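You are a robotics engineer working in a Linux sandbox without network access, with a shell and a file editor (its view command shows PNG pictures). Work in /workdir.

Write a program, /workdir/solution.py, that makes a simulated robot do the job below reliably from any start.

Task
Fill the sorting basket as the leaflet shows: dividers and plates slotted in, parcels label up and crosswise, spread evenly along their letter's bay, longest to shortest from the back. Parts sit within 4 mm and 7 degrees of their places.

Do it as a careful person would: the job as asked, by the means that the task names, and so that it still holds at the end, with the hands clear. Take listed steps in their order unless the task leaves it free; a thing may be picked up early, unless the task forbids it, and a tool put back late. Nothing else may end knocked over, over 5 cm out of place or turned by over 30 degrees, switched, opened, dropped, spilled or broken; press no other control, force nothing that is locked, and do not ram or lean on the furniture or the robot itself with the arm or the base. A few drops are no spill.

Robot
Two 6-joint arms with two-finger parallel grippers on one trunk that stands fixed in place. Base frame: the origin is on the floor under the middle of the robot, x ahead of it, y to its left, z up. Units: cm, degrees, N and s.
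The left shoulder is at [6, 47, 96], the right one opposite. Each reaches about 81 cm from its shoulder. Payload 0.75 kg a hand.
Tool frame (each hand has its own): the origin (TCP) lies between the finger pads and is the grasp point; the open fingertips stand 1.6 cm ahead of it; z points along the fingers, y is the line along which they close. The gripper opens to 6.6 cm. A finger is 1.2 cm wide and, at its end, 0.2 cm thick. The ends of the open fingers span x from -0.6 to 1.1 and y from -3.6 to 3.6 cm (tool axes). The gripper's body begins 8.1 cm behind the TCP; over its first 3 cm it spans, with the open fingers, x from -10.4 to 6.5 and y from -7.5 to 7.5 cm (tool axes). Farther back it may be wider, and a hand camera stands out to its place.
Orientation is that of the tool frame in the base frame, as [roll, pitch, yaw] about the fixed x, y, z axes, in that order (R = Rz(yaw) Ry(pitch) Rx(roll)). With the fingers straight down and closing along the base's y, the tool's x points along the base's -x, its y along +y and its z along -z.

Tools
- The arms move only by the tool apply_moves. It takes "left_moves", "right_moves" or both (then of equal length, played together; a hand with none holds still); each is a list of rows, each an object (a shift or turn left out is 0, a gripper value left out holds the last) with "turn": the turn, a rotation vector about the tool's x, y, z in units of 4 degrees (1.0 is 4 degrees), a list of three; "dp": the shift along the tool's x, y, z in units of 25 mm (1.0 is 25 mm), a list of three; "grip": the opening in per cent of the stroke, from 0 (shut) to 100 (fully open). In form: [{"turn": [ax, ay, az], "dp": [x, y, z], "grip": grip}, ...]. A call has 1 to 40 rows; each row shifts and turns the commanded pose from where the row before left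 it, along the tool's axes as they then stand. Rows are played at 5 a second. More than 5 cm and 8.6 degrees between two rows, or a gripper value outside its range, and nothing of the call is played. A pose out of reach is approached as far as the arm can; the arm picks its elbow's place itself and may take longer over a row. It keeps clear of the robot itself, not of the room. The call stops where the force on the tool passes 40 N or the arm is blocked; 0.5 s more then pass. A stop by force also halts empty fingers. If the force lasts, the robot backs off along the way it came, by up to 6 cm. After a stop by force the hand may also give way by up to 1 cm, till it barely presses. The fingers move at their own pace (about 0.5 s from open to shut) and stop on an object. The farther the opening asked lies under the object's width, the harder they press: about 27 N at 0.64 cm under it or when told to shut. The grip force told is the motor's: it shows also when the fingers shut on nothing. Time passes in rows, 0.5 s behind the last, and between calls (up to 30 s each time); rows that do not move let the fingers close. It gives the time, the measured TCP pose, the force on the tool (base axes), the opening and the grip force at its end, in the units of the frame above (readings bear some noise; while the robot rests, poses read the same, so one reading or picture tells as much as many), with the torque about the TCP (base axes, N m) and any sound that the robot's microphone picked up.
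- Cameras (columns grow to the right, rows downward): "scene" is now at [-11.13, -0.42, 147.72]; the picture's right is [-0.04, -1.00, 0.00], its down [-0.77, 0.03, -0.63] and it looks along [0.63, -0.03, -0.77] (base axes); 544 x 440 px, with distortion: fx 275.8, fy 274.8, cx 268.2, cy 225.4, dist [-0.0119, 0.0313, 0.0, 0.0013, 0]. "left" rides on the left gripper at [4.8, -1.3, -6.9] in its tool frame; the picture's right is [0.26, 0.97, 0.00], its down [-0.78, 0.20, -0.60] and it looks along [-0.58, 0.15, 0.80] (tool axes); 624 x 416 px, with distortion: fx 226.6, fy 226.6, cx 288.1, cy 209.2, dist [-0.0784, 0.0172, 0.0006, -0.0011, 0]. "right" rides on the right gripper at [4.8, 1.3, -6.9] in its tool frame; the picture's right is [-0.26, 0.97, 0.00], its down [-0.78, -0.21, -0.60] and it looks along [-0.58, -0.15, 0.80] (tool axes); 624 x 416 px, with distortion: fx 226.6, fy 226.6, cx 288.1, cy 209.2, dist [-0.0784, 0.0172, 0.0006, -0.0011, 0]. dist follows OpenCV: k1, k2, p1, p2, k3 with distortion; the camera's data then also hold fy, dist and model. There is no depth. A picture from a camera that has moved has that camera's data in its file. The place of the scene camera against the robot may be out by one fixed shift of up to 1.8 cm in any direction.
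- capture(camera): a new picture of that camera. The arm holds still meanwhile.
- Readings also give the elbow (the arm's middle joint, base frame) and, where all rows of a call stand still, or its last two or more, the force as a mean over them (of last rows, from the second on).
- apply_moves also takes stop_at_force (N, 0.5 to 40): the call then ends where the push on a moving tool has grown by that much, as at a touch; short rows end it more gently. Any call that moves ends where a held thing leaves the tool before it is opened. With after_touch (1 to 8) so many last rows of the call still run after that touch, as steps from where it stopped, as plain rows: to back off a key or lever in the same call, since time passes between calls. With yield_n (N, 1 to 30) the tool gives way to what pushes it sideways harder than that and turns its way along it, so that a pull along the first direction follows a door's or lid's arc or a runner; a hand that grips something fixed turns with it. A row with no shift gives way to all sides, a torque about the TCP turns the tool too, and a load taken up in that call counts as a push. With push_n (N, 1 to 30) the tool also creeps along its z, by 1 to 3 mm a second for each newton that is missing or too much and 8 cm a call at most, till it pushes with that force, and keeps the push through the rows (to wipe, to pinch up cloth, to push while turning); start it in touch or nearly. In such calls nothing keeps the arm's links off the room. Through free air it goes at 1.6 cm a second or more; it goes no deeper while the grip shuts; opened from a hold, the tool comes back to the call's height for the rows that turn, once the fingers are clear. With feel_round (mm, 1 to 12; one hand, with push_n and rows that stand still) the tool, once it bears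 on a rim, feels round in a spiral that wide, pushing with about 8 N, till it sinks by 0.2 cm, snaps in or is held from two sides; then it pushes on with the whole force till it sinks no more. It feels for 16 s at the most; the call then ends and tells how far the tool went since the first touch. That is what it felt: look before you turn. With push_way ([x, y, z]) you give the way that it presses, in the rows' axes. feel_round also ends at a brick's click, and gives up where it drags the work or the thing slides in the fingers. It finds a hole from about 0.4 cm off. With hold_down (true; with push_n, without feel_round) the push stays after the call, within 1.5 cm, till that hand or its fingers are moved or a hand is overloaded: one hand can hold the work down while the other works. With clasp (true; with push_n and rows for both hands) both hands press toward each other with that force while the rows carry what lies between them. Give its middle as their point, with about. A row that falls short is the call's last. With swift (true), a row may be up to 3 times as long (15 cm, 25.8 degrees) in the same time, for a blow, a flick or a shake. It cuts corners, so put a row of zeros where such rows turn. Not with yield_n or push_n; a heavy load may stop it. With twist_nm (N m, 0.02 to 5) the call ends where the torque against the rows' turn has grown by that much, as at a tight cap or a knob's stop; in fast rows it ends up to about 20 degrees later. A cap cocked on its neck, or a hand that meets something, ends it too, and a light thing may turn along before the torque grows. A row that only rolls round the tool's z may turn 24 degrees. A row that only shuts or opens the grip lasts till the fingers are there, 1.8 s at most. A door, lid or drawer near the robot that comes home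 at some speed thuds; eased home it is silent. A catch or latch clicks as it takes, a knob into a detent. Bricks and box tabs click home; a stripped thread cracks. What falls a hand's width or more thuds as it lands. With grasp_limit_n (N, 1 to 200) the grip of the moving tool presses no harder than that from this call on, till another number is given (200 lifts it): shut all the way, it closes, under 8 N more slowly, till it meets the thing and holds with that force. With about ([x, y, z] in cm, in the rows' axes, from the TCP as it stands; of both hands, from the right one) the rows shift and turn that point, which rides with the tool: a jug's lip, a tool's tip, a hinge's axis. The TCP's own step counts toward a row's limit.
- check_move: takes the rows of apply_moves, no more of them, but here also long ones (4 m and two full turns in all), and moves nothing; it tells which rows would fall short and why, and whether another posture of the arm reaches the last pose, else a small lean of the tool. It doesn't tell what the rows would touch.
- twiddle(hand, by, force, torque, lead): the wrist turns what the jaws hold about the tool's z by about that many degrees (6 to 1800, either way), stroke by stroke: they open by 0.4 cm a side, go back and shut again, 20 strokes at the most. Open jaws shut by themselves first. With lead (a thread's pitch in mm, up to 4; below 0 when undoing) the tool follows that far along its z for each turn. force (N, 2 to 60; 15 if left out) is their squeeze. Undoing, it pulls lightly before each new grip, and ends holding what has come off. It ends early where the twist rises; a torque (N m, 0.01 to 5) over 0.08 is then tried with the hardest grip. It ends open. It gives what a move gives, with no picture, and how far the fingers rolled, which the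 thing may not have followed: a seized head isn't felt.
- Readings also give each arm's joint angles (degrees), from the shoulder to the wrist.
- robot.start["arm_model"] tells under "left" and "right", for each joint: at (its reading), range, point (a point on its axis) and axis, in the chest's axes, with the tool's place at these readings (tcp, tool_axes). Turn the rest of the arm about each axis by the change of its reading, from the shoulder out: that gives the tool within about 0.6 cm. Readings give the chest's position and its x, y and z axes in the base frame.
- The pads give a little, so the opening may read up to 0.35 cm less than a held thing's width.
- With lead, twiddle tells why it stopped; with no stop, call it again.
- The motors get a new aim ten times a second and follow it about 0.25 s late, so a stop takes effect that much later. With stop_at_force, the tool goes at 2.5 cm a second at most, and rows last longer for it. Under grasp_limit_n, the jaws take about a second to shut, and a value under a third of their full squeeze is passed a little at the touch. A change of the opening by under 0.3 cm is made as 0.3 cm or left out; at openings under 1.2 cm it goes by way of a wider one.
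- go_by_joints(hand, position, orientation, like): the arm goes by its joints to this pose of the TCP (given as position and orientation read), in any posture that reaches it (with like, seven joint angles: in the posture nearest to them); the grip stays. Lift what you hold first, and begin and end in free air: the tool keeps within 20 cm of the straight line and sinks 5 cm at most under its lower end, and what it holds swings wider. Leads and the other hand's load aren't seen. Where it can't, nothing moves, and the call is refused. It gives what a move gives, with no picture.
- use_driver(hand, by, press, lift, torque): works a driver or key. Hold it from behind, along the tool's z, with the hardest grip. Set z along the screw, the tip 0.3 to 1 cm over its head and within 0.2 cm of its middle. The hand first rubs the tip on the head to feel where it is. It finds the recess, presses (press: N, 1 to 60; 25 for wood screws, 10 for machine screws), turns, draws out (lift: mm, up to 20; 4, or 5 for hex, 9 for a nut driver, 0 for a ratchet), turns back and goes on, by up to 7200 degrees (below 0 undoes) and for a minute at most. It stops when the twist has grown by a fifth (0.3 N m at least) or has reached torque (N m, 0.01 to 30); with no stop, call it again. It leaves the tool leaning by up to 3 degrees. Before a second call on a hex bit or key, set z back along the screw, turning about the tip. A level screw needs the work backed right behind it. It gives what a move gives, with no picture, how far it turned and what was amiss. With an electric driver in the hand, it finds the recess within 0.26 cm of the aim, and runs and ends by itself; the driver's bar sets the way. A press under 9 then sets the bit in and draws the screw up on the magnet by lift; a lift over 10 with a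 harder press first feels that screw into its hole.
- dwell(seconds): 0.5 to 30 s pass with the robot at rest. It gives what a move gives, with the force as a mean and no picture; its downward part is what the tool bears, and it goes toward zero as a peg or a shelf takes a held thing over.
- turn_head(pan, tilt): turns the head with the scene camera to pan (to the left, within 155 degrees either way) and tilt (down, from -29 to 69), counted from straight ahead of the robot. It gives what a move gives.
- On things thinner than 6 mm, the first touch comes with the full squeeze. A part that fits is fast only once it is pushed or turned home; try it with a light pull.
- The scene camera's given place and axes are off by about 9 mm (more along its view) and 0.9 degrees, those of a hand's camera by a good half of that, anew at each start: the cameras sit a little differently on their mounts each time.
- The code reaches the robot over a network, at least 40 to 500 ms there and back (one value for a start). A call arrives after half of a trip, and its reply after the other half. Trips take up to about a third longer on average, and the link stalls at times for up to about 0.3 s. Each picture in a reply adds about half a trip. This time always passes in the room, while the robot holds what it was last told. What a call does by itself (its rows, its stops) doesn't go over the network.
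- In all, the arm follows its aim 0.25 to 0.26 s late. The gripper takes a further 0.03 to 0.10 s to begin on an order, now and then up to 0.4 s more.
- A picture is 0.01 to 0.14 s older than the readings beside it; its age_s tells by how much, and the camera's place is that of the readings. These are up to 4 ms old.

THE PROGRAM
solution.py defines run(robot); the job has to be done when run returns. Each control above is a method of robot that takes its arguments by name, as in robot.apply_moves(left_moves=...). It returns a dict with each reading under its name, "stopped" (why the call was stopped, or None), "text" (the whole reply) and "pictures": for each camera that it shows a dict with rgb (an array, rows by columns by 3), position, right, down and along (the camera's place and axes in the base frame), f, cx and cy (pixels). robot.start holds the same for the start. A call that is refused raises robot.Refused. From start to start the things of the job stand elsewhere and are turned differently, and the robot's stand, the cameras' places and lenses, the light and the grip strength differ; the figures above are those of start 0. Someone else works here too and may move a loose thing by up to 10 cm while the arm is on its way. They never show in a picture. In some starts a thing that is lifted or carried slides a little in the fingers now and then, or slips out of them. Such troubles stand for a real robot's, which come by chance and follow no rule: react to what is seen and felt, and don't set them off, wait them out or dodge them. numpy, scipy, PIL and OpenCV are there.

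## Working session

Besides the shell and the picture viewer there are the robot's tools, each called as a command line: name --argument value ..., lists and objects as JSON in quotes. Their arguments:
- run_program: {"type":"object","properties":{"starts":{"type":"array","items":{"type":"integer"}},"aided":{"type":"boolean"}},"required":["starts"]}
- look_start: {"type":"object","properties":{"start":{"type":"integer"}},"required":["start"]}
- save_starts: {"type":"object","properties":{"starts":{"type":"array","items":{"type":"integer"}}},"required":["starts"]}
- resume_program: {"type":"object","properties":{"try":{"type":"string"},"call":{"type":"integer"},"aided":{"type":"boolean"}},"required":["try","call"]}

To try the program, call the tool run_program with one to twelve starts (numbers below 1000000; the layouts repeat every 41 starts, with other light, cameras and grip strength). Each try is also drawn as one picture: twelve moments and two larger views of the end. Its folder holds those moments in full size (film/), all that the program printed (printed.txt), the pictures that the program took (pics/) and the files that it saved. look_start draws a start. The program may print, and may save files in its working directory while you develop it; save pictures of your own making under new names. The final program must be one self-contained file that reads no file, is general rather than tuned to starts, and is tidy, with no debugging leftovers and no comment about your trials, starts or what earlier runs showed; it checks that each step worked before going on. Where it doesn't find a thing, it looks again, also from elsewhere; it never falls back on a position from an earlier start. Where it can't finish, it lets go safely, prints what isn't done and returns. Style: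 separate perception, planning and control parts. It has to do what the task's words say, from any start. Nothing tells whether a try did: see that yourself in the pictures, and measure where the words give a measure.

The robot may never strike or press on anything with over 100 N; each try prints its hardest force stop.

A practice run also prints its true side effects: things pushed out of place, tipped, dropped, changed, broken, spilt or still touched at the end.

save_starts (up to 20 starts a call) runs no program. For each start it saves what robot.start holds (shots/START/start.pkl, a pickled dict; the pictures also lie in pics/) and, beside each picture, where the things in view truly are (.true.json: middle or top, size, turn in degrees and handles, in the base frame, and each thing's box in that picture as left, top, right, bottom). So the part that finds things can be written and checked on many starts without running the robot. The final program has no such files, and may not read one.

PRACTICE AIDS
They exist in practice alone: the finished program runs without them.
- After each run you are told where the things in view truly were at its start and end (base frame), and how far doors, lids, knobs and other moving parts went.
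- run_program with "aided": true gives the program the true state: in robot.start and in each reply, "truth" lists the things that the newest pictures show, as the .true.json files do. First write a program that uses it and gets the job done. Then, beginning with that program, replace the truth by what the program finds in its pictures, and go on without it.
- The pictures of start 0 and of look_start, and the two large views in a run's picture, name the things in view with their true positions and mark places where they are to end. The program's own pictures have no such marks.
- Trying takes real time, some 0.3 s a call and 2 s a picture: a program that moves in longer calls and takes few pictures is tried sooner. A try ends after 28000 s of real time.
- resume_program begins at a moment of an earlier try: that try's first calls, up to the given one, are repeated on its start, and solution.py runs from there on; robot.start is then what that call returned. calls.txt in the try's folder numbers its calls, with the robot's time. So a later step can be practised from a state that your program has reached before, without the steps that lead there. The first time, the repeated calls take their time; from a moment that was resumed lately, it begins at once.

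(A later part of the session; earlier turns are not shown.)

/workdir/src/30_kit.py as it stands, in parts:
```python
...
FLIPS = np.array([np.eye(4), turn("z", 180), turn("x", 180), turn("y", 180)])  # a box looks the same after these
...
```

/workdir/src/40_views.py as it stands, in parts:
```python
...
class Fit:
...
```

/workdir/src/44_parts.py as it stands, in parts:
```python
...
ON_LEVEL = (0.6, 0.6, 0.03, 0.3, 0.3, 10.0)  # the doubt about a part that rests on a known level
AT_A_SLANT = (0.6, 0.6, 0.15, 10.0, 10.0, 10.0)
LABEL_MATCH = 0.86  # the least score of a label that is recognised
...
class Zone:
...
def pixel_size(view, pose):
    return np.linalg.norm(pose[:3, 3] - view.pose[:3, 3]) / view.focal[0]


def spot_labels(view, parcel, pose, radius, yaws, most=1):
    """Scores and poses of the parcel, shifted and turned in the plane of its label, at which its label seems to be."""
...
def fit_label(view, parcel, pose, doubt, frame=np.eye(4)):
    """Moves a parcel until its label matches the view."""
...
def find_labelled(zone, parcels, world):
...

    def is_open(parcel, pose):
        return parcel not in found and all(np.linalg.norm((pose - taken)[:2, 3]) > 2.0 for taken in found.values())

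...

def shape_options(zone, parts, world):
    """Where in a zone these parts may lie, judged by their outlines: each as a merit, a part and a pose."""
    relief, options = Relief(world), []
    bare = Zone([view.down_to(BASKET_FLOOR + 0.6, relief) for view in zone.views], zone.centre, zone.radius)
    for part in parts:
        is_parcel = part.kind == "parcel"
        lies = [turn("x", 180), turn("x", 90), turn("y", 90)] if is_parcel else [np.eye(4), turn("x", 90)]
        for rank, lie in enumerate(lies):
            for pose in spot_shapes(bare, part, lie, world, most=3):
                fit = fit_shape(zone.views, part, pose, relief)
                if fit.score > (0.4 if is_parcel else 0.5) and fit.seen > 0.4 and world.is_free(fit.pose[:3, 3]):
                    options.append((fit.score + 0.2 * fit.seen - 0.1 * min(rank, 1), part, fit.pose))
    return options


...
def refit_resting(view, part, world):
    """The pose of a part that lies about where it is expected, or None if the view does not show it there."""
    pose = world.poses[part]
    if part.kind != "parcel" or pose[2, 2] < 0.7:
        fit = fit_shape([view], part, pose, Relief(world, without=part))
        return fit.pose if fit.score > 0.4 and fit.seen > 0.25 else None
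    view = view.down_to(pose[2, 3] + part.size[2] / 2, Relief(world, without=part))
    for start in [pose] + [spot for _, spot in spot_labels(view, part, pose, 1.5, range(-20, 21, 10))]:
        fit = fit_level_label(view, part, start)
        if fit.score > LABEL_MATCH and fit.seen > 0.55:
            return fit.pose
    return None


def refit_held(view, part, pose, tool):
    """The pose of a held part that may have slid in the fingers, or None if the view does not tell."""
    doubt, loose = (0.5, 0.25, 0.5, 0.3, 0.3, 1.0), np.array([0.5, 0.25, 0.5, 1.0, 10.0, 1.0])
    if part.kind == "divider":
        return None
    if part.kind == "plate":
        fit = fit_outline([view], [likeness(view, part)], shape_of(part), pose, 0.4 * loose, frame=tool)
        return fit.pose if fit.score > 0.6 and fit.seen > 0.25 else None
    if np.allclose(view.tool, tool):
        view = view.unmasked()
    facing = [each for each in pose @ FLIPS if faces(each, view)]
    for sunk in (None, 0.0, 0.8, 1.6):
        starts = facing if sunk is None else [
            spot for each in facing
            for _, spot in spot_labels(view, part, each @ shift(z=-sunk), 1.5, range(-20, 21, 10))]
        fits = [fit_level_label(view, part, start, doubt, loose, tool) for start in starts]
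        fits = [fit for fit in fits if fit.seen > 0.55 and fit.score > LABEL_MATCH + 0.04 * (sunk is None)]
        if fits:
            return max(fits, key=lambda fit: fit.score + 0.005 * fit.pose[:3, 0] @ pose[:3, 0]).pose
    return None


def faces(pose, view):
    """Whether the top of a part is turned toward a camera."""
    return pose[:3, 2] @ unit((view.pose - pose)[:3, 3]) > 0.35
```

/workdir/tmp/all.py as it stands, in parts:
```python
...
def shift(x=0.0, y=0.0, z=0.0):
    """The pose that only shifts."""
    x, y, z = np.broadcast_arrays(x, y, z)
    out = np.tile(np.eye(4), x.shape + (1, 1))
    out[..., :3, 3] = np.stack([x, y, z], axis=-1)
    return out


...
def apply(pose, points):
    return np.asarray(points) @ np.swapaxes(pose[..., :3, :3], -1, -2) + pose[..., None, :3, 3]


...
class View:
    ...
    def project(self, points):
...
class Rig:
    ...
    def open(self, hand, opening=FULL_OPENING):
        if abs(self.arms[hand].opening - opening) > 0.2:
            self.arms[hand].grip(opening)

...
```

```bash
cd /workdir && cat src/60_arm.py src/62_rig.py src/64_handling.py
```

```text
# ======================================================================================================================
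# Control: one arm
# ======================================================================================================================

class Slack:
    """Learns how far each joint rests from its command: it sags under weight and trails by its friction."""

    # For each joint: a constant part, a part for each kg cm of weight, the trail, and the trail for each kg cm.
    TYPICAL = np.array([(0, 0, 0.12, 0), (0, 0.0095, 0.1, 0.006), (0, 0.009, 0.4, 0), (0, 0.04, 0.2, 0),
                        (0, 0.03, 0.2, 0), (0, 0, 0.2, 0)])
    SPREAD = np.array([(0.05, 0, 0.1, 0), (0.2, 0.002, 0.2, 0.002), (0.2, 0.004, 0.2, 0.002), (0.1, 0.02, 0.1, 0.01),
                       (0.15, 0.02, 0.1, 0.01), (0.05, 0, 0.1, 0)])
    SCATTER = np.array([0.13, 0.2, 0.3, 0.2, 0.22, 0.22])

    def __init__(self, hand):
        self.hand = hand
        self.weights = self.TYPICAL.copy()
        self.doubt = np.array([np.diag(row ** 2) for row in self.SPREAD])

    def _terms(self, joints, direction):
        moment = gravity_moments(self.hand, joints)
        return np.stack([np.ones_like(moment), moment, -direction + 0 * moment, -direction * abs(moment)], axis=-1)

    def predict(self, joints, direction=0.0):
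        """Reading minus command, for joints that move in these directions; 0 stands for a joint that stays."""
        return (self._terms(joints, direction) * self.weights).sum(axis=-1)

    def learn(self, joints, direction, seen):
        for joint, terms in enumerate(self._terms(joints, direction)):
            if direction[joint]:
                self.doubt[joint, 0, 0] += 0.02 ** 2
                spread = self.doubt[joint] @ terms
                gain = spread / (terms @ spread + self.SCATTER[joint] ** 2)
                self.weights[joint] += gain * np.clip(seen[joint] - terms @ self.weights[joint], -0.8, 0.8)
                self.doubt[joint] -= np.outer(gain, spread)


class Arm:
    """Moves one arm to true tool poses, making up for its errors, sag and friction."""

    def __init__(self, robot, hand, calibration):
        self.robot, self.hand, self.calibration = robot, hand, calibration
        self.slack = Slack(hand)
        self._read(robot.start)
        self.command = self.reading - self.slack.predict(self.reading)

    def _read(self, reply):
        self.reading = solve_joints(self.hand, read_tool(reply, self.hand), np.inf)
        self.opening = reply[self.hand + "_width"]
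        self.reply = reply

    @property
    def model(self):
        return self.calibration.models[self.hand]

    @property
    def joints(self):
        return self.model.joints(self.reading)

    @property
    def tool(self):
        return self.model.tool(self.reading)

    def _send(self, commands, **options):
        """Plays joint commands as rows. Tells whether they ran to their end."""
        poses = tool_pose(self.hand, np.vstack([self.command, commands]))
        rows = []
        for a, b in zip(poses, poses[1:]):
            stops = [a, *blend(a, b, 4.9, 8.5)]
            for step in (to_vector(inverse(c) @ d) for c, d in zip(stops, stops[1:])):
                rows.append({"dp": (step[:3] / 2.5).tolist(), "turn": (step[3:] / 4).tolist()})
        for first in range(0, len(rows), 40):
            self._read(self.robot.apply_moves(**{self.hand + "_moves": rows[first:first + 40]}, **options))
            if self.reply["stopped"]:
                self.command = self.reading - self.slack.predict(self.reading)
                return False
        self.command = commands[-1]
        return True

    def follow(self, path, speed=4.0, free=True, **options):
        """Runs along a path of true joint angles at up to this many cm a row. In free air it learns its slack."""
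        start = self.reading
        path = np.vstack([start, self.model.reading(np.atleast_2d(path))])
        reach = np.r_[0, np.cumsum(np.linalg.norm(np.diff(path, axis=0) * JOINT_LEVER, axis=1) + 1e-9)]
        easing = [speed / 2] if reach[-1] > speed else []
        steps = easing + [speed] * int(np.ceil(max(reach[-1] / speed - 1, 0))) + easing + [speed / 4]
        stations = np.cumsum(steps) / sum(steps) * reach[-1]
        aims = np.column_stack([np.interp(stations, reach, column) for column in path.T])
        direction, reached, directions = np.zeros(6), start, []
        for aim in aims:
            moves = (abs(aim - reached) > 0.1) | ((aim - reached) * direction > 0)
            direction, reached = np.where(moves, np.sign(aim - reached), direction), np.where(moves, aim, reached)
            directions.append(direction)
        if not self._send(aims - self.slack.predict(aims, np.array(directions)), **options):
            return False
        if free:
            last_stretch = aims[-1] - np.vstack([start, aims])[-4:][0]
            self.slack.learn(self.reading, direction * (last_stretch * direction > 0.7), self.reading - self.command)
        return True

    def line(self, goal, speed=2.0, **options):
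        """Moves the tool straight to a pose."""
        path = solve_joints(self.hand, blend(self.tool, goal))
        if np.isnan(path).any():
            raise Trouble(f"the {self.hand} arm cannot reach there")
        return self.follow(path, speed, **options)

    def settle(self, goal, tolerance, point=(0, 0, 0), tries=8):
        """Corrects the pose until a point of the tool is within the tolerances (x, y, z and the turns about them).

        Every command lands with some scatter, so only the joints that are worth it are moved.
        """
        def error(reading):
            tool = self.model.tool(reading)
            place = apply(goal, [point])[0] - apply(tool, [point])[0]
            return np.r_[place, to_vector(goal @ inverse(tool))[3:]] / tolerance

        choices = [np.array(choice, bool) for choice in itertools.product((0, 1), repeat=6)][1:]
        for _ in range(tries):
            wrong = error(self.reading)
            if max(np.hypot(*wrong[:2]), *abs(wrong[2:])) < 1:
                return True
            effect = np.column_stack([(wrong - error(self.reading + 0.1 * axis)) / 0.1 for axis in np.eye(6)])
            scatter = ((effect * Slack.SCATTER) ** 2).sum(axis=0)
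            steps = np.zeros((len(choices), 6))
            for step, choice in zip(steps, choices):
                part = effect[:, choice]
                step[choice] = np.linalg.solve(part.T @ part + 0.1 * np.eye(choice.sum()), part.T @ wrong)
            step = steps[np.argmin(((steps @ effect.T - wrong) ** 2).sum(axis=1) + 0.5 * (steps != 0) @ scatter)]
            before, direction = self.reading, np.sign(step)
            if not self._send([before + step - self.slack.predict(before, direction)]):
                break
            self.slack.learn(self.reading, direction, self.reading - self.command)
        return False

    def grip(self, opening, limit=200.0):
        """Opens or shuts the fingers, pressing with no more than the limit."""
        row = {"grip": float(np.clip(100 * opening / FULL_OPENING, 0, 100))}
        self._read(self.robot.apply_moves(**{self.hand + "_moves": [row]}, grasp_limit_n=limit))


# ======================================================================================================================
# Control: both arms and their cameras in the known world
# ======================================================================================================================

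@dataclass
class Held:
    part: Part
    grip: np.ndarray  # the tool's pose in the part's frame
    width: float


class Rig:
    """Takes the hands and their cameras where they are wanted, one at a time, with the other arm out of the way."""

    PARKING = {hand: solve_joints(hand, shift(31, 46 * SIDE[hand], 108) @ turn("y", 180)) for hand in HANDS}

    def __init__(self, robot):
        self.robot = robot
        self.calibration = Calibration(robot.start)
        self.arms = {hand: Arm(robot, hand, self.calibration) for hand in HANDS}
        self.held = dict.fromkeys(HANDS)
        self.world = None

    def points(self, hand):
        """Points on the gripper and on what it holds, in the tool frame."""
        points, held = gripper_points(hand, self.arms[hand].opening), self.held[hand]
        return np.vstack([points, held_points(held.part, held.grip)]) if held else points

    def obstacles(self, hand):
        obstacles, rival = Obstacles(self.world), other(hand)
        arm, held = self.arms[rival], self.held[rival]
        if not self.parked(rival):
            to_tool = inverse(arm.tool)
            obstacles.airborne.append(lambda p: gripper_distance(rival, apply(to_tool, p), arm.opening, arm.opening))
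            if held:
                half = held.part.size / 2
                obstacles.airborne.append(lambda p: box_distance(apply(held.grip @ to_tool, p), -half, half))
        return obstacles

    def parked(self, hand):
        return travel(self.arms[hand].joints, self.PARKING[hand]) < 9

    def route(self, hand, joints, speed=4.0):
        arm = self.arms[hand]
        if not arm.follow(plan_route(self.obstacles(hand), hand, arm.joints, joints, self.points(hand)), speed):
            raise Trouble(f"the {hand} arm was stopped on its way")

    def park(self, hand):
        if not self.parked(hand):
            self.route(hand, self.PARKING[hand])

    def go(self, hand, joints):
        self.park(other(hand))
        self.route(hand, joints, speed=3.0 if self.held[hand] else 4.5)

    def open(self, hand, opening=FULL_OPENING):
        if abs(self.arms[hand].opening - opening) > 0.2:
            self.arms[hand].grip(opening)

    def picture(self, hand):
        picture = self.robot.capture(camera=hand)["pictures"][hand]
        return self.calibration.correct(View(picture, hand, self.arms[hand].opening))

    def overview(self):
        return View(self.robot.capture(camera="scene")["pictures"]["scene"])

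    def viewpoints(self, hand, target, distances, lowest=0.0):
        self.park(other(hand))
        return find_viewpoints(Obstacles(self.world), hand, self.arms[hand].model.mount, np.asarray(target, float),
                               distances, self.points(hand), lowest)

    def look_from(self, hand, viewpoints, costs):
        """Takes a picture from the cheapest viewpoint that the arm can get to."""
        costs = costs + 0.02 * travel(viewpoints.joints, self.arms[hand].joints)
        for best in np.argsort(costs)[:4]:
            try:
                self.go(hand, viewpoints.joints[best])
            except Trouble:
                continue
            return self.picture(hand)
        raise Trouble(f"no viewpoint for the {hand} hand")

    def take_in(self, view, doubt):
        """Uses the holes of the basket's floor in a view to refine the calibration and the basket's pose."""
        sighting = sight_floor(view, self.world.basket, doubt)
        basket = self.calibration.add(sighting) if sighting and sighting.lead > 4 else None
        if basket is not None:
            self.world.move_basket(basket)
            self.calibration.correct(view)
        return basket is not None

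    def study_floor(self, hand, count, doubt, lowest=0.0):
        """Looks at the basket's floor from postures that differ from the earlier ones. Tells how many looks were good."""
        tried = [s.view.joints for s, _ in self.calibration.sightings if s.view.hand == hand]
        good = 0
        for attempt in range(2 * count + 2):
            spot = ((0, 0), (3, 5), (3, -5), (-2, 4), (-2, -4))[attempt % 5]
            options = self.viewpoints(hand, (self.world.basket @ shift(*spot))[:3, 3], (22, 26, 30, 35), lowest)
            novelty = np.min([np.linalg.norm((options.joints - joints) * [2, 1.5, 1, 1, 1, 0.5], axis=1)
                              for joints in tried] + [np.full(len(options.joints), 90.0)], axis=0)
            view = self.look_from(hand, options, 0.3 * options.distance + 0.002 * options.tilt ** 2 - 0.1 * novelty)
            tried.append(view.joints)
            good += self.take_in(view, doubt if good < 3 else 1.5)
            if good == count:
                break
        return good

    def calibrate(self):
        """Finds the basket, and learns from its floor where the hands and their cameras truly are."""
        view = View(self.robot.start["pictures"]["scene"])
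        for pan, tilt in ((0, 50), (15, 45), (-15, 45), (0, 60), (None, None)):
            basket = spot_basket(view)
            if basket is not None:
                break
            if pan is None:
                raise Trouble("the basket is not to be seen")
            self.robot.turn_head(pan=pan, tilt=tilt)
            view = self.overview()
        self.world = World(basket)
        self.calibration.new_basket_place(basket)
        for hand in sorted(HANDS, key=lambda hand: -self.arms[hand].tool[2, 3]):
            self.park(hand)
        for hand in HANDS:
            self.open(hand)
            if self.study_floor(hand, 7, doubt=5.0, lowest=BASKET_FLOOR + 18) < 4:
                raise Trouble(f"the {hand} hand's camera does not make out the basket's floor")
        for hand in 2 * HANDS:
            basket = self.calibration.add_fingers(hand)
            if basket is not None:
                self.world.basket = basket
        self.world.home = self.world.basket

    def _rim_grip(self, goal):
        """The hand, and its pose in the basket frame, that best pinches the front rim here and at the goal."""
        lean, roll = grid(range(-40, 41, 10), (90, -90))
        grips = shift(*RIM_PINCH) @ turn("x", 180 + lean) @ turn("z", roll) @ shift(*-PAD)
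        tools = np.array([self.world.basket, goal]) @ grips[:, None]
        tools = np.concatenate([tools @ shift(z=-6), tools], axis=1)
        costs = {hand: joint_cost(solve_joints(hand, tools)) + 0.03 * abs(lean) for hand in HANDS}
        hand = min(HANDS, key=lambda hand: costs[hand].min())
        if not np.isfinite(costs[hand].min()):
            raise Trouble("the basket's rim is out of reach")
        return hand, grips[np.argmin(costs[hand])]

    def slide_basket(self, goal):
        """Pinches the basket's front rim and slides it to the goal."""
        hand, grip = self._rim_grip(goal)
        arm, tool = self.arms[hand], self.world.basket @ grip
        self.open(hand, 4.5)
        self.go(hand, solve_joints(hand, tool @ shift(z=-6)))
        arm.line(tool)
        arm.settle(tool, (0.15, 0.15, 0.15, 2, 2, 1))
        grip = inverse(self.world.basket) @ arm.tool
        arm.grip(0)
        arm.line(goal @ grip, speed=1.0, free=False)
        arm.settle(goal @ grip, (0.15, 0.15, 0.3, 2, 2, 0.5))
        self.world.move_basket(goal)
        self.calibration.new_basket_place(goal)
        arm.grip(4.5)
        arm.line(arm.tool @ shift(z=-6))
        self.open(hand)
        return hand


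# ======================================================================================================================
# Control: taking, passing, placing and inserting parts
# ======================================================================================================================

SQUEEZE = {"parcel": 15.0, "plate": 200.0, "divider": 200.0}


def centred(grip):
    """The grip after the fingers have squared the part up and pushed it to their middle."""
    axis = np.argmax(abs(grip[:3, 1]))
    closing = np.eye(3)[axis] * np.sign(grip[axis, 1])
    rotation = Rotation.from_rotvec(np.cross(grip[:3, 1], closing)).as_matrix() @ grip[:3, :3]
    return make_pose(rotation, apply(grip, [PAD])[0] * (closing == 0) - rotation @ PAD)


class Handler:
    """Carries out the steps of a plan, and checks each."""

    def __init__(self, rig, eyes):
        self.rig, self.eyes, self.world = rig, eyes, rig.world

    def _along(self, hand, poses, speed, **options):
        joints = solve_joints(hand, poses)
        joints = joints[~np.isnan(joints).any(axis=1)]
        if not len(joints) or not self.rig.arms[hand].follow(joints, speed, **options):
            raise Trouble(f"the {hand} arm did not get through")

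    def holds(self, hand):
        held = self.rig.held[hand]
        return held is not None and -0.6 < self.rig.arms[hand].opening - held.width < 0.6 and self.rig.arms[hand].opening > 0.1

    def _shut_on(self, hand, held):
        arm = self.rig.arms[hand]
        arm.grip(0, SQUEEZE[held.part.kind])
        self.rig.held[hand] = held
        LOG('  shut', hand, held.width, arm.opening, arm.reply[hand + '_grip_force'])
        if not self.holds(hand):
            self.rig.held[hand] = None
        return self.holds(hand)

    def _withdraw(self, part, reach):
        arm = self.rig.arms[reach.hand]
        self.rig.held[reach.hand] = None
        arm.grip(reach.opening)
        self._along(reach.hand, way_up(reach.hand, part, arm.tool, reach.lift, loaded=False)[1:], 2.0)

    def pick(self, part, reach):
        """Takes a part up. Tells whether it did; where the part lies elsewhere than planned, it only notes that."""
        hand, arm = reach.hand, self.rig.arms[reach.hand]
        self.rig.open(hand)
        self.rig.go(hand, solve_joints(hand, way_up(hand, part, reach.tool, reach.lift, loaded=False)[-1]))
        pose = self.eyes.confirm(part, hand)
        shifted, turned = difference(pose, reach.pose)
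        if shifted > 0.5 or turned > 6:
            return False
        tool = pose @ inverse(reach.pose) @ reach.tool
        way = way_up(hand, part, tool, reach.lift, loaded=False)
        self.rig.open(hand, reach.opening)
        self._along(hand, way[-2:2:-1], 2.5)
        arm.settle(way[3], (0.25, 0.25, 0.4, 2, 2, 2), tries=3)
        self._along(hand, way[2::-1], 1.5)
        arm.settle(tool, (0.2, 0.2, 0.15, 1.5, 1.5, 1.0), tries=3)
        LOG('  at pick', to_vector(inverse(tool) @ arm.tool))
        if not self._shut_on(hand, Held(part, centred(reach.grip @ inverse(tool) @ arm.tool), reach.width)):
            self._withdraw(part, reach)
            raise Trouble(f"the fingers missed the {part.name}")
        del self.world.poses[part]
        self.rig.picture(hand)
        self._along(hand, way_up(hand, part, arm.tool, reach.lift, loaded=True)[1:], 1.5)
        self.eyes.check_grip(hand)
        return True

    def put(self, reach):
        """Sets the held part down, or slots it in."""
        hand, arm, held = reach.hand, self.rig.arms[reach.hand], self.rig.held[reach.hand]
        part = held.part
        self.rig.go(hand, solve_joints(hand, way_up(hand, part, reach.tool, reach.lift, loaded=True)[-1]))
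        before = self.world.basket
        self.eyes.check_grip(hand)
        pose = self.world.basket @ inverse(before) @ reach.pose if self.world.in_basket(reach.pose) else reach.pose
        tool = pose @ inverse(reach.pose) @ reach.tool @ inverse(reach.grip) @ held.grip
        way = way_up(hand, part, tool, reach.lift, loaded=True)
        middle = inverse(held.grip)[:3, 3]
        entry = {"parcel": 0.0, "plate": POCKET_TOP - POCKET_FLOOR, "divider": RIB_TOP}[part.kind]
        above = shift(z=entry + 0.8) @ tool
        self._along(hand, np.array([*way[way[:, 2, 3] > above[2, 3] + 1][-2::-1], above]), 2.0)
        if part.kind == "parcel":
            arm.settle(above, (0.2, 0.2, 0.3, 2, 2, 2), middle, tries=3)
            self.eyes.check_grip(hand)
            self._along(hand, [shift(z=0.12) @ tool][0][None], 1.0)
            arm.settle(shift(z=0.12) @ tool, (0.1, 0.1, 0.12, 2, 2, 1.5), middle)
        else:
            self._insert(hand, tool, entry)
        LOG('  at put', to_vector(tool @ inverse(held.grip) @ inverse(arm.tool @ inverse(held.grip)))[3:], (arm.tool @ inverse(held.grip) - tool @ inverse(held.grip))[:3, 3])
        self.eyes.check_grip(hand)
        self.world.poses[part] = pose
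        self._withdraw(part, reach)

    def _insert(self, hand, tool, entry):
        arm, held = self.rig.arms[hand], self.rig.held[hand]
        foot = (inverse(held.grip) @ shift(z=-held.part.size[2] / 2))[:3, 3]
        for attempt in range(6):
            above = shift(z=entry + 0.5) @ tool
            if attempt:
                self._along(hand, above[None], 1.0)
            arm.settle(above, (0.08, 0.08, 0.2, 0.8, 0.8, 0.3), foot)
            LOG('  above', (apply(arm.tool, [foot]) - apply(above, [foot]))[0], to_vector(arm.tool @ inverse(above))[3:], arm.reply[hand + '_wrist_force'])
            if not attempt:
                self.eyes.check_grip(hand)
            inside = shift(z=entry - 0.9) @ tool
            arm.line(inside, 0.7, free=False)
            LOG('  tried', (apply(arm.tool, [foot]) - apply(inside, [foot]))[0], to_vector(arm.tool @ inverse(inside))[3:], arm.reply[hand + '_wrist_force'])
            if apply(arm.tool, [foot])[0, 2] < apply(inside, [foot])[0, 2] + 0.4:
                break
        else:
            raise Trouble(f"the {held.part.name} does not go in")
        for z in (0.3, -0.2, -0.7):
            arm.line(shift(z=z) @ tool, 1.0, free=False)
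            LOG('  down', z, (apply(arm.tool, [foot]) - apply(tool, [foot]))[0], arm.reply[hand + '_wrist_force'])

    def hand_over(self, giver, step):
        rig, taker, held = self.rig, step.hand, self.rig.held[giver]
        arm = rig.arms[taker]
        rig.go(giver, solve_joints(giver, step.pose @ held.grip))
        rig.open(taker)
        pose = rig.arms[giver].tool @ inverse(held.grip)
        rig.route(taker, solve_joints(taker, pose @ step.grip @ shift(z=-HANDOVER_BACK)))
        self.eyes.check_offer(giver)
        tool = pose @ step.grip
        rig.open(taker, min(step.width + 2 * HANDOVER_GAP, FULL_OPENING))
        arm.line(tool @ shift(z=-3.0), 2.0)
        arm.settle(tool @ shift(z=-3.0), (0.2, 0.2, 0.2, 2, 2, 2), tries=3)
        arm.line(tool, 1.2)
        arm.settle(tool, (0.15, 0.15, 0.15, 2, 2, 2), tries=3)
        LOG('  at handover', to_vector(inverse(tool) @ arm.tool))
        taken = self._shut_on(taker, Held(held.part, centred(inverse(pose) @ arm.tool), step.width))
        leaver, width = (giver, held.width) if taken else (taker, step.width)
        rig.held[leaver] = None
        rig.arms[leaver].grip(width + 2 * HANDOVER_GAP)
        rig.arms[leaver].line(rig.arms[leaver].tool @ shift(z=-HANDOVER_BACK), 2.0)
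        self.eyes.check_offer(other(leaver))
        rig.park(leaver)
        if not taken:
            raise Trouble(f"the {taker} hand missed the {held.part.name}")
```

```bash
cd /workdir && cat dev/harness.py dev/aid.py dev/e9.py dev/lib.py dev/fake.py; cat tmp/l.py tmp/d.py
```

```text
# ---- dev harness
import pickle, time, traceback
np.set_printoptions(precision=2,suppress=True,linewidth=220)
T0=time.time()
def LOG(*a):
    with open('log.txt','a') as f: print(*a,file=f)
DOWN=np.diag([-1.,1,-1,1])
class Spy:
    """records every picture with the truth"""
    def __init__(s,robot): s.r=robot;s.start=robot.start;s.n=0;s.truth={};s.note('',robot.start);s.calls=0;s.tag='';s.rig=None;s.t=0
    def note(s,cam,r):
        for t in r.get('truth',[]):
            k=t['name']
            if 'divider' in k:
                old=[q for q in s.truth if 'divider' in q]
                k=min(old,key=lambda q:np.linalg.norm(np.subtract(s.truth[q]['centre'],t['centre']))) if len(old)==2 else 'divider%d'%len(old)
            s.truth[k]=t
    def __getattr__(s,k):
        f=getattr(s.r,k)
        def g(**a):
            s.calls+=1;r=f(**a);s.t=r.get('time_s',s.t)
            if r.get('stopped'): LOG('  STOP',s.calls,r['stopped'])
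            if k=='capture':
                cam=a['camera'];s.note(cam,r);s.last=r;rig=s.rig;d=dict(pic=r['pictures'][cam],cam=cam,truth=r.get('truth'),tag=s.tag,call=s.calls)
                if rig is not None and rig.world is not None:
                    w=rig.world
                    d.update(opening={h:rig.arms[h].opening for h in HANDS},tools={h:rig.arms[h].tool for h in HANDS},errors={h:m.errors for h,m in rig.calibration.models.items()},told_mount={h:m.told_mount for h,m in rig.calibration.models.items()},basket=w.basket,home=w.home,
                        poses={p.name:q for p,q in w.poses.items()},stands=list(w.stands),held={h:v and (v.part.name,v.grip,v.width) for h,v in rig.held.items()})
                pickle.dump(d,open('v%03d.pkl'%s.n,'wb'));s.n+=1
            return r
        return g

# ---- dev: truth helpers
BY_NAME={p.name:p for p in PARTS};BY_NAME.update({'blue letter plate':PLATES[0],'green letter plate':PLATES[1],'yellow letter plate':PLATES[2]})
def true_pose(t):
    if 'divider' in t['name']: return flat_pose(*t['centre'],wrap(t['yaw']+90,180))
    return flat_pose(*t['centre'],t['yaw'])@turn('x',180 if t.get('tilt',0)>135 else 0)
def true_world(things,b=None):
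    things=list(things)
    for t in things:
        if t['name']=='sorting basket': b=t['centre'][:2]
    w=World(flat_pose(*b,BASKET_FLOOR,0))
    D=sorted([t for t in things if 'divider' in t['name']],key=lambda t:-t['centre'][1])
    for p,t in list(zip(DIVIDERS,D))+[(BY_NAME[t['name']],t) for t in things if t['name'] in BY_NAME]:
        w.poses[p]=true_pose(t)
        if p.kind!='parcel': w.stands.append(stand_of(p,w.poses[p]))
    return w
def gauge(home,b): return home@inverse(flat_pose(b[0],b[1],BASKET_FLOOR,0))
def guarded(f):
    def run(robot):
        try: f(robot)
        except Exception: LOG(traceback.format_exc()[-1500:])
    return run
def seed_world(S,w):
    T=S.truth;b=T['sorting basket']['centre'][:2];S.G=gauge(w.home,b);tw=true_world(T.values(),b)
    w.poses={p:S.G@q for p,q in tw.poses.items()};w.stands=[(S.G@q,h) for q,h in tw.stands]
def truth_for(S,part,near):
    c=[t for t in S.truth.values() if (BY_NAME.get(t['name']) is part) or (part.kind=='divider' and 'divider' in t['name'])]
    if not c: return None
    return min(c,key=lambda t:np.linalg.norm(apply(S.G,[t['centre']])[0]-near[:3,3]))
def truth_error(S,part,pose,fresh=True):
    t=truth_for(S,part,pose)
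    if t is None or (fresh and not any(t is x for x in S.last.get('truth',[]))): return 'unseen'
    p=S.G@true_pose(t)
    return 'truth-est %s yaw %.0f tilt %s (est tilt %.0f)'%((p-pose)[:3,3],wrap(yaw_of(p)-yaw_of(pose)),t.get('tilt'),np.degrees(np.arccos(np.clip(pose[2,2],-1,1))))
class TrueEyes:
    def __init__(s,rig,S): s.rig,s.S=rig,S
    def floor(s,v):
        w=s.rig.world;f=sight_floor(v,w.basket,1.5)
        if f is None: return 'no floor'
        B=v.pose@inverse(f.camera);mid=shift(*f.middle);e=to_vector(inverse(w.basket@mid)@B@mid)
        if f.holes>80 and abs(e[:2]).max()<.4: w.move_basket(w.basket@mid@flat_pose(e[0],e[1],0,e[5])@inverse(mid))
        return 'floor %d lead %.0f %s'%(f.holes,f.lead,e)
    def confirm(s,part,hand):
        s.S.tag='confirm '+part.name;v=s.rig.picture(hand);w=s.rig.world
        p=s.S.G@true_pose(truth_for(s.S,part,w.poses[part]))
        if abs(wrap(yaw_of(p)-yaw_of(w.poses[part])))>150: p=p@turn('z',180)
        w.poses[part]=p;return p
    def check_grip(s,hand):
        h=s.rig.held[hand];s.S.tag='grip '+h.part.name;v=s.rig.picture(hand)
        LOG('  v%d grip'%(s.S.n-1),truth_error(s.S,h.part,v.tool@inverse(h.grip)),s.floor(v))
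    def check_offer(s,giver):
        h=s.rig.held[giver];s.S.tag='offer '+h.part.name;v=s.rig.picture(other(giver))
        LOG('  v%d offer'%(s.S.n-1),truth_error(s.S,h.part,s.rig.arms[giver].tool@inverse(h.grip)))
    def result(s,part,hand):
        s.S.tag='result '+part.name;s.rig.open(hand);v=s.rig.picture(hand);f=s.floor(v);w=s.rig.world
        LOG('  v%d RESULT'%(s.S.n-1),truth_error(s.S,part,w.poses[part]),f)
def describe(st):
    if isinstance(st,Handover): return 'handover to %s at %s'%(st.hand,st.pose[:3,3])
    G=st.pose@st.grip
    return '%s axis %s pad %s lean %.0f tip %.0f at %s'%(st.hand,'xyz'[np.argmax(abs(st.grip[:3,1]))],apply(st.grip,[PAD])[0],np.degrees(np.arccos(np.clip(-G[2,2],-1,1))),difference(G,st.tool)[1],st.pose[:3,3])
@guarded
def run(robot):
    S=Spy(robot);rig=Rig(S);S.rig=rig
    S.tag='cal';rig.calibrate();w=rig.world
    for h in HANDS: rig.park(h)
    S.tag='scene';rig.overview();seed_world(S,w)
    S.tag='slide';b=w.basket[:2,3]
    if b[0]>43:
        h=rig.slide_basket(w.home@shift(max(40-b[0],-13),np.clip(-3-b[1],-2,2)))
        for k in (h,other(h)): rig.study_floor(k,2,2.0)
    E=TrueEyes(rig,S);H=Handler(rig,E)
    for p in PARTS:
        if p not in w.poses: continue
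        LOG(p.name,'t=%.0f'%S.t,'real %.0f'%(time.time()-T0),'call',S.calls)
        try:
            for it in range(5):
                P=Planner(w,p,w.target(p));hand=next((h for h in HANDS if rig.held[h]),None)
                if hand is None:
                    st=P.from_rest(w.poses[p]);LOG(' pick',describe(st));H.pick(p,st);continue
                st=P.from_hand(hand,rig.held[hand].grip,rig.held[hand].width);LOG(' then',describe(st))
                if isinstance(st,Handover): H.hand_over(hand,st);continue
                done=difference(st.pose,w.target(p))[0]<.01
                H.put(st);E.result(p,hand)
                if done: break
        except Trouble as e:
            LOG('TROUBLE',e)
            if any(rig.held.values()): break
    for h in HANDS: rig.park(h)
    S.tag='end';rig.overview()
import glob,pickle,sys,time
sys.path.insert(0,'/workdir');sys.path.insert(0,'/workdir/dev')
exec(compile(''.join(open(f).read() for f in sorted(glob.glob('/workdir/src/*.py'))),'/workdir/tmp/all.py','exec'))
open('/workdir/tmp/all.py','w').write(''.join(open(f).read() for f in sorted(glob.glob('/workdir/src/*.py'))))
np.set_printoptions(precision=2,suppress=True,linewidth=220)
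from mont import mont
from truth import truth
def load(f): return pickle.load(open(f,'rb'))
exec(open('/workdir/dev/aid.py').read())
def views_of(d,tag=None):
    out=[]
    for f in sorted(glob.glob(d+'/v*.pkl')):
        r=load(f);r['n']=int(f[-7:-4])
        if tag is None or r['tag'].startswith(tag): out.append(r)
    return out
def cal_of(r):
    C=Calibration.__new__(Calibration);C.sightings=[];C.baskets=[];C.fingers={}
    C.models={h:ArmModel(h,r['told_mount'][h],e if e.ndim==2 else np.array([e[:6],0*e[:6],0*e[:6],e[6:]])) for h,e in r['errors'].items()}
    return C
def view_of(r,C=None):
    if r['cam']=='scene': return View(r['pic'])
    return (C or cal_of(r)).correct(View(r['pic'],r['cam'],r['opening'][r['cam']]))
def recal(d):
    """new-style calibration for an old run"""
    A=views_of(d);V=[r for r in A if r['tag']=='cal' and r['cam']!='scene'];last=A[len(V)+1];C=cal_of(last);C.new_basket_place(last['home'])
    for r in V:
        s=sight_floor(view_of(r,C),last['home'],1.5)
        if s and s.lead>4: C.sightings.append((s,0))
    B=C._fit()
    for h in 2*HANDS: B=C.add_fingers(h)
    return C,B
def crop_overlay(v,shapes,centre,half=70,z=4,gain=1.4,lines=()):
    c=np.round(v.project(np.array([centre],float))[0]).astype(int)
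    M=np.array([[z,0,(half-c[0])*z],[0,z,(half-c[1])*z]],float)
    im=cv2.warpAffine(v.rgb[...,::-1].copy(),M,(2*half*z,2*half*z),flags=cv2.INTER_CUBIC);im=(255*(im/255.)**(1/gain)).astype(np.uint8)
    for pts,col in shapes:
        p=v.project(outline_samples(v,pts,120)[0])@M[:,:2].T+M[:,2];cv2.polylines(im,[np.round(p).astype(np.int32)],True,col,1,cv2.LINE_AA)
    for pts,col in lines:
        for p in v.project(pts)@M[:,:2].T+M[:,2]: cv2.circle(im,tuple(np.round(p).astype(int)),1,col,-1)
    return im
PART={p.name:p for p in PARTS}
def held_of(r):
    for h in HANDS:
        if r['held'][h]: n,g,w=r['held'][h];return h,PART[n],r['tools'][h]@inverse(g)
# dry run with an ideal robot (catches crashes)
exec(open('/workdir/dev/lib.py').read())
st=load('shots/0/start.pkl');T,b=truth(0)
class Fake:
    start=st
    def __init__(s): s.T={h:read_tool(st,h) for h in HANDS};s.w={h:6.6 for h in HANDS}
    def apply_moves(s,**k):
        r={'stopped':None}
        for h in HANDS:
            for row in k.get(h+'_moves',[]):
                s.T[h]=s.T[h]@from_vector(np.r_[np.array(row.get('dp',[0,0,0]))*2.5,np.array(row.get('turn',[0,0,0]))*4]);s.w[h]=row.get('grip',s.w[h]/.066)*.066
            r.update({h+'_position':s.T[h][:3,3],h+'_orientation':Rotation.from_matrix(s.T[h][:3,:3]).as_euler('xyz',degrees=True),h+'_width':s.w[h],h+'_wrist_force':[0,0,0]})
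        return r
    def capture(s,camera):
        p=dict(st['pictures'][camera])
        if camera!='scene':
            C=s.T[camera]@inverse(read_tool(st,camera))@View(p).pose;p.update(right=C[:3,0],down=C[:3,1],along=C[:3,2],position=C[:3,3])
        return {'pictures':{camera:p}}
LOG=print
if __name__=='__main__':
    rig=Rig(Fake());rig.take_in=lambda v,d:(print(v.hand,v.joints,v.pose[:3,3]) or True);t=time.time();rig.calibrate();print(time.time()-t)
    rig.slide_basket(shift(-13)@rig.world.basket)
exec(open('/workdir/dev/lib.py').read())
for s in map(int,sys.argv[1].split(',')):
    d='runs/014_start%d'%s;C,B=recal(d);T,b=truth(s);G=gauge(B,b)
    tw={p:G@q for p,q in true_world(T.values(),b).poses.items()};w=World(B)
    V=[view_of(r,C) for r in views_of(d,'survey')];t0=time.time();Z=[]
    for h in HANDS:
        vs=[v for v in V if v.hand==h];tint=board_tint(vs,w)
        for v in vs: v.board_tint=tint
        Z.append(Zone(vs,(w.board@shift(0,34*SIDE[h]))[:3,3],26))
    find_parts(Z,PARTS,w)
    print(s,'%.0f s'%(time.time()-t0),end='')
    for p in PARTS:
        if p not in w.poses: print('  MISSING',p.name,end='');continue
        if p not in tw: continue
        q=tw[p] if p.kind!='divider' else min((tw[x] for x in DIVIDERS),key=lambda q:np.linalg.norm((q-w.poses[p])[:3,3]))
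        e=np.linalg.norm((q-w.poses[p])[:2,3]);a=wrap(yaw_of(q)-yaw_of(w.poses[p]),360 if p.kind!='divider' and q[2,2]>0 else 180)
        if e>.3 or abs(a)>3 or abs(q[2,2]-w.poses[p][2,2])>.01: print('  %s %.2f %.0f %.2f;'%(p.name[:7],e,a,w.poses[p][2,2]),end='')
    print()
exec(open('/workdir/dev/lib.py').read())
d='runs/015_start9';A=views_of(d);C,B=recal(d);T,b=truth(9);G=gauge(B,b)
w=World(B);tints_={}
for h in HANDS: tints_[h]=board_tint([view_of(r,C) for r in A if r['cam']==h and r['tag'].startswith('confirm')],w)
def tr(r,p,near):
    c=[t for t in r['truth'] if BY_NAME.get(t['name']) is p or (p.kind=='divider' and 'divider' in t['name'])]
    return min((G@true_pose(t) for t in c),key=lambda q:np.linalg.norm((q-near)[:3,3]),default=None)
out=[];N=['']
def DEBUG(fits,best): N[0]=' s%.2f/%.2f t%.0f'%(best.score,max([f.score for f in fits if f.pose[:3,0]@best.pose[:3,0]<0]+[0]),np.degrees(np.arccos(min(1,abs(best.pose[:3,2]@near[:3,2]))))) if best else ''
for r in A:
    k,_,name=r['tag'].partition(' ')
    if k not in sys.argv[1].split(','): continue
    p=PART[name];v=view_of(r,C);v.board_tint=tints_[v.hand];w.basket=r['basket'];w.poses={PART[n]:q for n,q in r['poses'].items()};w.stands=r['stands'];t=time.time()
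    if k in('confirm','result'):
        if p not in w.poses: continue
        e=refit_resting(view=v,part=p,world=w);near=w.poses[p]
    else:
        if not held_of(r): continue
        h,_,near=held_of(r);e=refit_held(v,p,near,r['tools'][h])
    q=tr(r,p,near)
    if k=='grip' and p.kind!='parcel': continue
    out.append('%d %s %s %s'%(r['n'],k[0],name[:7],'NONE' if e is None else 'nt' if q is None else '%s %.0f'%(np.round(10*(q-e)[:3,3]).astype(int),wrap(yaw_of(q)-yaw_of(e))))+N[0]);N[0]=''
print(' | '.join(out))
```

```bash
cd /workdir && grep -h "shut" runs/015_start9/log.txt runs/015_start12/log.txt | head -30; grep -h -E "above|tried|down " runs/015_start9/log.txt | head -60; cat runs/015_start9/printed.txt | tail -5 | cut -c1-300
```

```text
  shut right 0.4 0.29 33.1
  shut left 0.4 0.31 33.1
  shut right 0.4 0.31 32.8
  shut right 4.0 3.89 33.5
  shut right 4.0 3.89 32.9
  shut right 0.4 0.29 32.8
  shut left 4.9 4.9 12.9
  shut right 4.1 4.06 16.2
  shut left 4.1 4.06 12.9
  shut left 2.9 2.88 13.5
  shut left 3.0 2.95 16.0
  shut left 3.9 3.86 12.6
  shut left 2.9 2.86 16.1
  shut right 5.3 5.28 13.0
  shut left 4.9 4.87 12.4
  shut right 4.9 4.87 12.9
  shut left 4.9 4.85 13.1
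  shut left 3.3 3.26 16.1
  shut right 0.4 0.3 33.1
  shut right 0.4 0.32 33.2
  shut right 0.4 0.29 33.1
  above [-0.01  0.07 -0.25] [-0.05 -0.06 -0.21] [3.0, -1.9, 0.0]
  tried [-0.12  0.1   0.04] [ 0.05  0.14 -0.11] [0.5, -0.4, 0.3]
  down 0.3 [-0.15  0.18  0.17] [-1.0, 0.6, 0.6]
  down -0.2 [-0.03  0.05 -0.01] [-0.7, 2.2, 3.1]
  down -0.7 [ 0.01  0.03 -0.16] [0.2, 0.3, 14.9]
  above [-0.06 -0.04  0.1 ] [-0.02  0.12  0.01] [0.8, 0.9, -1.4]
  tried [-0.23 -0.   -0.14] [-0.01  0.24  0.2 ] [0.6, 1.5, 1.5]
  down 0.3 [-0.31 -0.03  0.06] [-0.9, -0.7, 0.9]
  down -0.2 [-0.02  0.04 -0.04] [-3.2, -3.7, 2.6]
  down -0.7 [ 0.02  0.13 -0.06] [-1.4, -1.0, 11.8]
  above [ 0.01  0.03 -0.1 ] [0.22 0.1  0.1 ] [4.0, 3.8, 0.1]
  tried [ 0.01 -0.01 -0.04] [-0.06  0.15 -0.22] [0.6, 0.4, 1.3]
  down 0.3 [0.01 0.   0.34] [4.9, 4.6, 2.4]
  down -0.2 [0.11 0.02 0.28] [2.2, 2.8, 6.9]
  down -0.7 [0.29 0.03 0.24] [-0.9, 0.0, 9.7]
  above [-0.05 -0.02 -0.18] [ 0.71 -0.33 -0.09] [2.6, 4.7, -2.1]
  tried [-0.02 -0.01 -0.07] [ 0.06 -0.18  0.16] [-3.3, -5.6, 0.7]
  down 0.3 [ 0.   -0.05  0.35] [-1.7, -3.8, 1.1]
  down -0.2 [0.03 0.02 0.2 ] [0.0, -0.3, 3.6]
  down -0.7 [0.06 0.01 0.19] [-6.4, -7.8, 6.2]
  above [ 0.07  0.02 -0.18] [-0.2   0.18  0.04] [-5.1, -2.1, -0.8]
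  tried [0.21 0.05 0.83] [ 0.37 -0.46  0.11] [5.1, 2.3, 1.7]
  above [-0.02 -0.01 -0.19] [-0.19  0.33  0.07] [0.9, -0.4, -2.5]
  tried [ 0.01 -0.16 -0.08] [-0.4   0.    0.24] [4.9, 2.2, 0.3]
  down 0.3 [ 0.01 -0.13  0.23] [4.4, 1.3, 4.9]
  down -0.2 [ 0.17 -0.12  0.19] [-0.3, -1.8, 7.1]
  down -0.7 [ 0.22 -0.09  0.17] [-2.4, -3.1, 8.0]
```

```bash
cd /workdir && python3 - <<'EOF'
import re
p='src/44_parts.py';s=open(p).read()
old=s[s.index("    def is_open(parcel, pose):"):s.index("def shape_options")]
new='''    def is_open(parcel, view, pose):
        labels = [view.project(apply(at, [(0, 0, each.size[2] / 2)]))[0] for each, at in [(parcel, pose), *found.items()]]
        return parcel not in found and all(np.hypot(*(labels[0] - taken)) * pixel_size(view, pose) > 2.0
                                           for taken in labels[1:])

    for doubt, least in ((ON_LEVEL, LABEL_MATCH + 0.03), (AT_A_SLANT, LABEL_MATCH)):
        fits = [(parcel, view, fit_label(view, parcel, pose, doubt)) for parcel, view, pose in spots
                if is_open(parcel, view, pose)]
        options = [(fit.score - 0.1 * (1 - fit.seen) - 0.3 * pixel_size(view, fit.pose), parcel, view, fit.pose)
                   for parcel, view, fit in fits if fit.score > least and fit.seen > 0.6]
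        for _, parcel, view, pose in sorted(options, key=lambda option: -option[0]):
            if is_open(parcel, view, pose):
                found[parcel] = pose
    return found


'''
s=s.replace(old,new)
s=s.replace("return fit.pose if fit.score > 0.4 and fit.seen > 0.25 else None","return fit.pose if fit.score > 0.4 and fit.seen > 0.15 else None")
old=s[s.index("    facing = [each for each in pose @ FLIPS if faces(each, view)]"):s.index("def faces(pose, view):")]
new='''    facing, best = [each for each in pose @ FLIPS if faces(each, view)], Fit(None, LABEL_MATCH, 1.0)
    for sunk in (None, 0.0, 0.8, 1.6):
        starts = facing if sunk is None else [
            spot for each in facing
            for _, spot in spot_labels(view, part, each @ shift(z=-sunk), 1.5, range(-20, 21, 10))]
        for fit in (fit_level_label(view, part, start, doubt, loose, tool) for start in starts):
            fit.score += 0.005 * fit.pose[:3, 0] @ pose[:3, 0]
            if fit.seen > 0.55 and fit.score > best.score:
                best = fit
        if best.score > LABEL_MATCH + 0.04:
            break
    return best.pose


'''
s=s.replace(old,new)
open(p,'w').write(s)
EOF
timeout 500 python3 tmp/d.py grip,offer,confirm,result; python3 tmp/l.py 9
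```

```text
19 c left di [ 0 -1  0] -0 | 22 o left di NONE | 23 o left di NONE | 27 r left di [3 1 0] -0 | 28 c right d [0 2 0] -1 | 34 r right d [1 0 0] -0 | 35 c plate B [-1  1  0] -0 | 41 r plate B [-1  0  3] -0 | 42 c plate B [-3  0  2] 1 | 48 r plate B [-2 -1  2] 1 | 49 c plate C [-1  1  0] -1 | 55 r plate C [ 0 -1  3] -0 | 56 c thick p [0 0 0] 1 | 58 g thick p [0 1 1] 2 | 59 g thick p [-1  2  1] 2 | 60 g thick p [-1  2  0] 2 | 61 g thick p [-1  1  1] 2 | 62 r thick p [-1  1  0] 2 | 63 c flat pa [-2 -1  0] 0 | 65 g flat pa NONE | 66 o flat pa [0 1 1] -0 | 67 o flat pa NONE | 68 g flat pa [-1  2  2] 1 | 69 g flat pa [0 1 1] 0 | 70 g flat pa [-1  1  2] 0 | 71 r flat pa [ 1  1 -1] -0 | 72 c tiny pa [ 1 -1  0] -1 | 74 g tiny pa [ 1 -2  3] -0 | 75 g tiny pa [0 2 2] 0 | 76 g tiny pa [0 2 2] 0 | 77 g tiny pa [0 2 2] -1 | 78 r tiny pa [-1  0  0] -2 | 79 c roll pa [1 0 0] 0 | 81 g roll pa [ 2 -1  1] -0 | 82 g roll pa [ 1 -1  1] 0 | 83 g roll pa [ 2 -1  1] -0 | 84 g roll pa [ 1 -2  1] -0 | 85 r roll pa [1 0 0] -0 | 86 c short p [1 0 0] -1 | 88 g short p [ 1 -2  2] -1 | 89 g short p [ 0 -1  1] -1 | 90 g short p [ 1 -2  1] -1 | 91 g short p [ 1 -1  1] -1 | 92 r short p [1 0 0] -1 | 93 c slim pa [ 1 -1  0] 1 | 95 g slim pa [ 0 -3  2] 1 | 96 g slim pa [-1  2  1] 0 | 97 g slim pa [1 2 2] -0 | 98 g slim pa [0 2 1] -0 | 99 r slim pa [0 1 0] -0 | 100 c wide pa [-1  0  0] 1 | 102 g wide pa [0 0 0] 1 | 103 g wide pa [0 0 1] 1 | 104 g wide pa [1 0 1] 2 | 105 g wide pa [1 1 1] 1 | 106 r wide pa [0 0 0] 2 | 107 c square  [0 0 0] 1 | 109 g square  NONE | 110 o square  [-2  1  0] 0 | 111 o square  NONE | 112 g square  [-1  1  0] 0 | 113 g square  [0 1 0] 0 | 114 g square  [0 1 0] 0 | 115 r square  [0 0 0] 1 | 116 c stubby  [ 0 -1  0] -1 | 118 g stubby  [-1 -1  0] 0 | 119 g stubby  [ 1 -1  0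] 1 | 120 g stubby  [ 2 -2  0] -0 | 121 g stubby  [ 1 -2  0] -0 | 122 r stubby  [ 2 -1  0] -1 | 123 c stubby  [ 0 -1  0] -1 | 125 g stubby  [ 0 -1  1] 0 | 126 g stubby  [0 0 0] -0 | 127 g stubby  [0 0 0] 0 | 128 g stubby  [0 0 0] -0 | 129 r stubby  [0 0 0] -1
9 44 s
```

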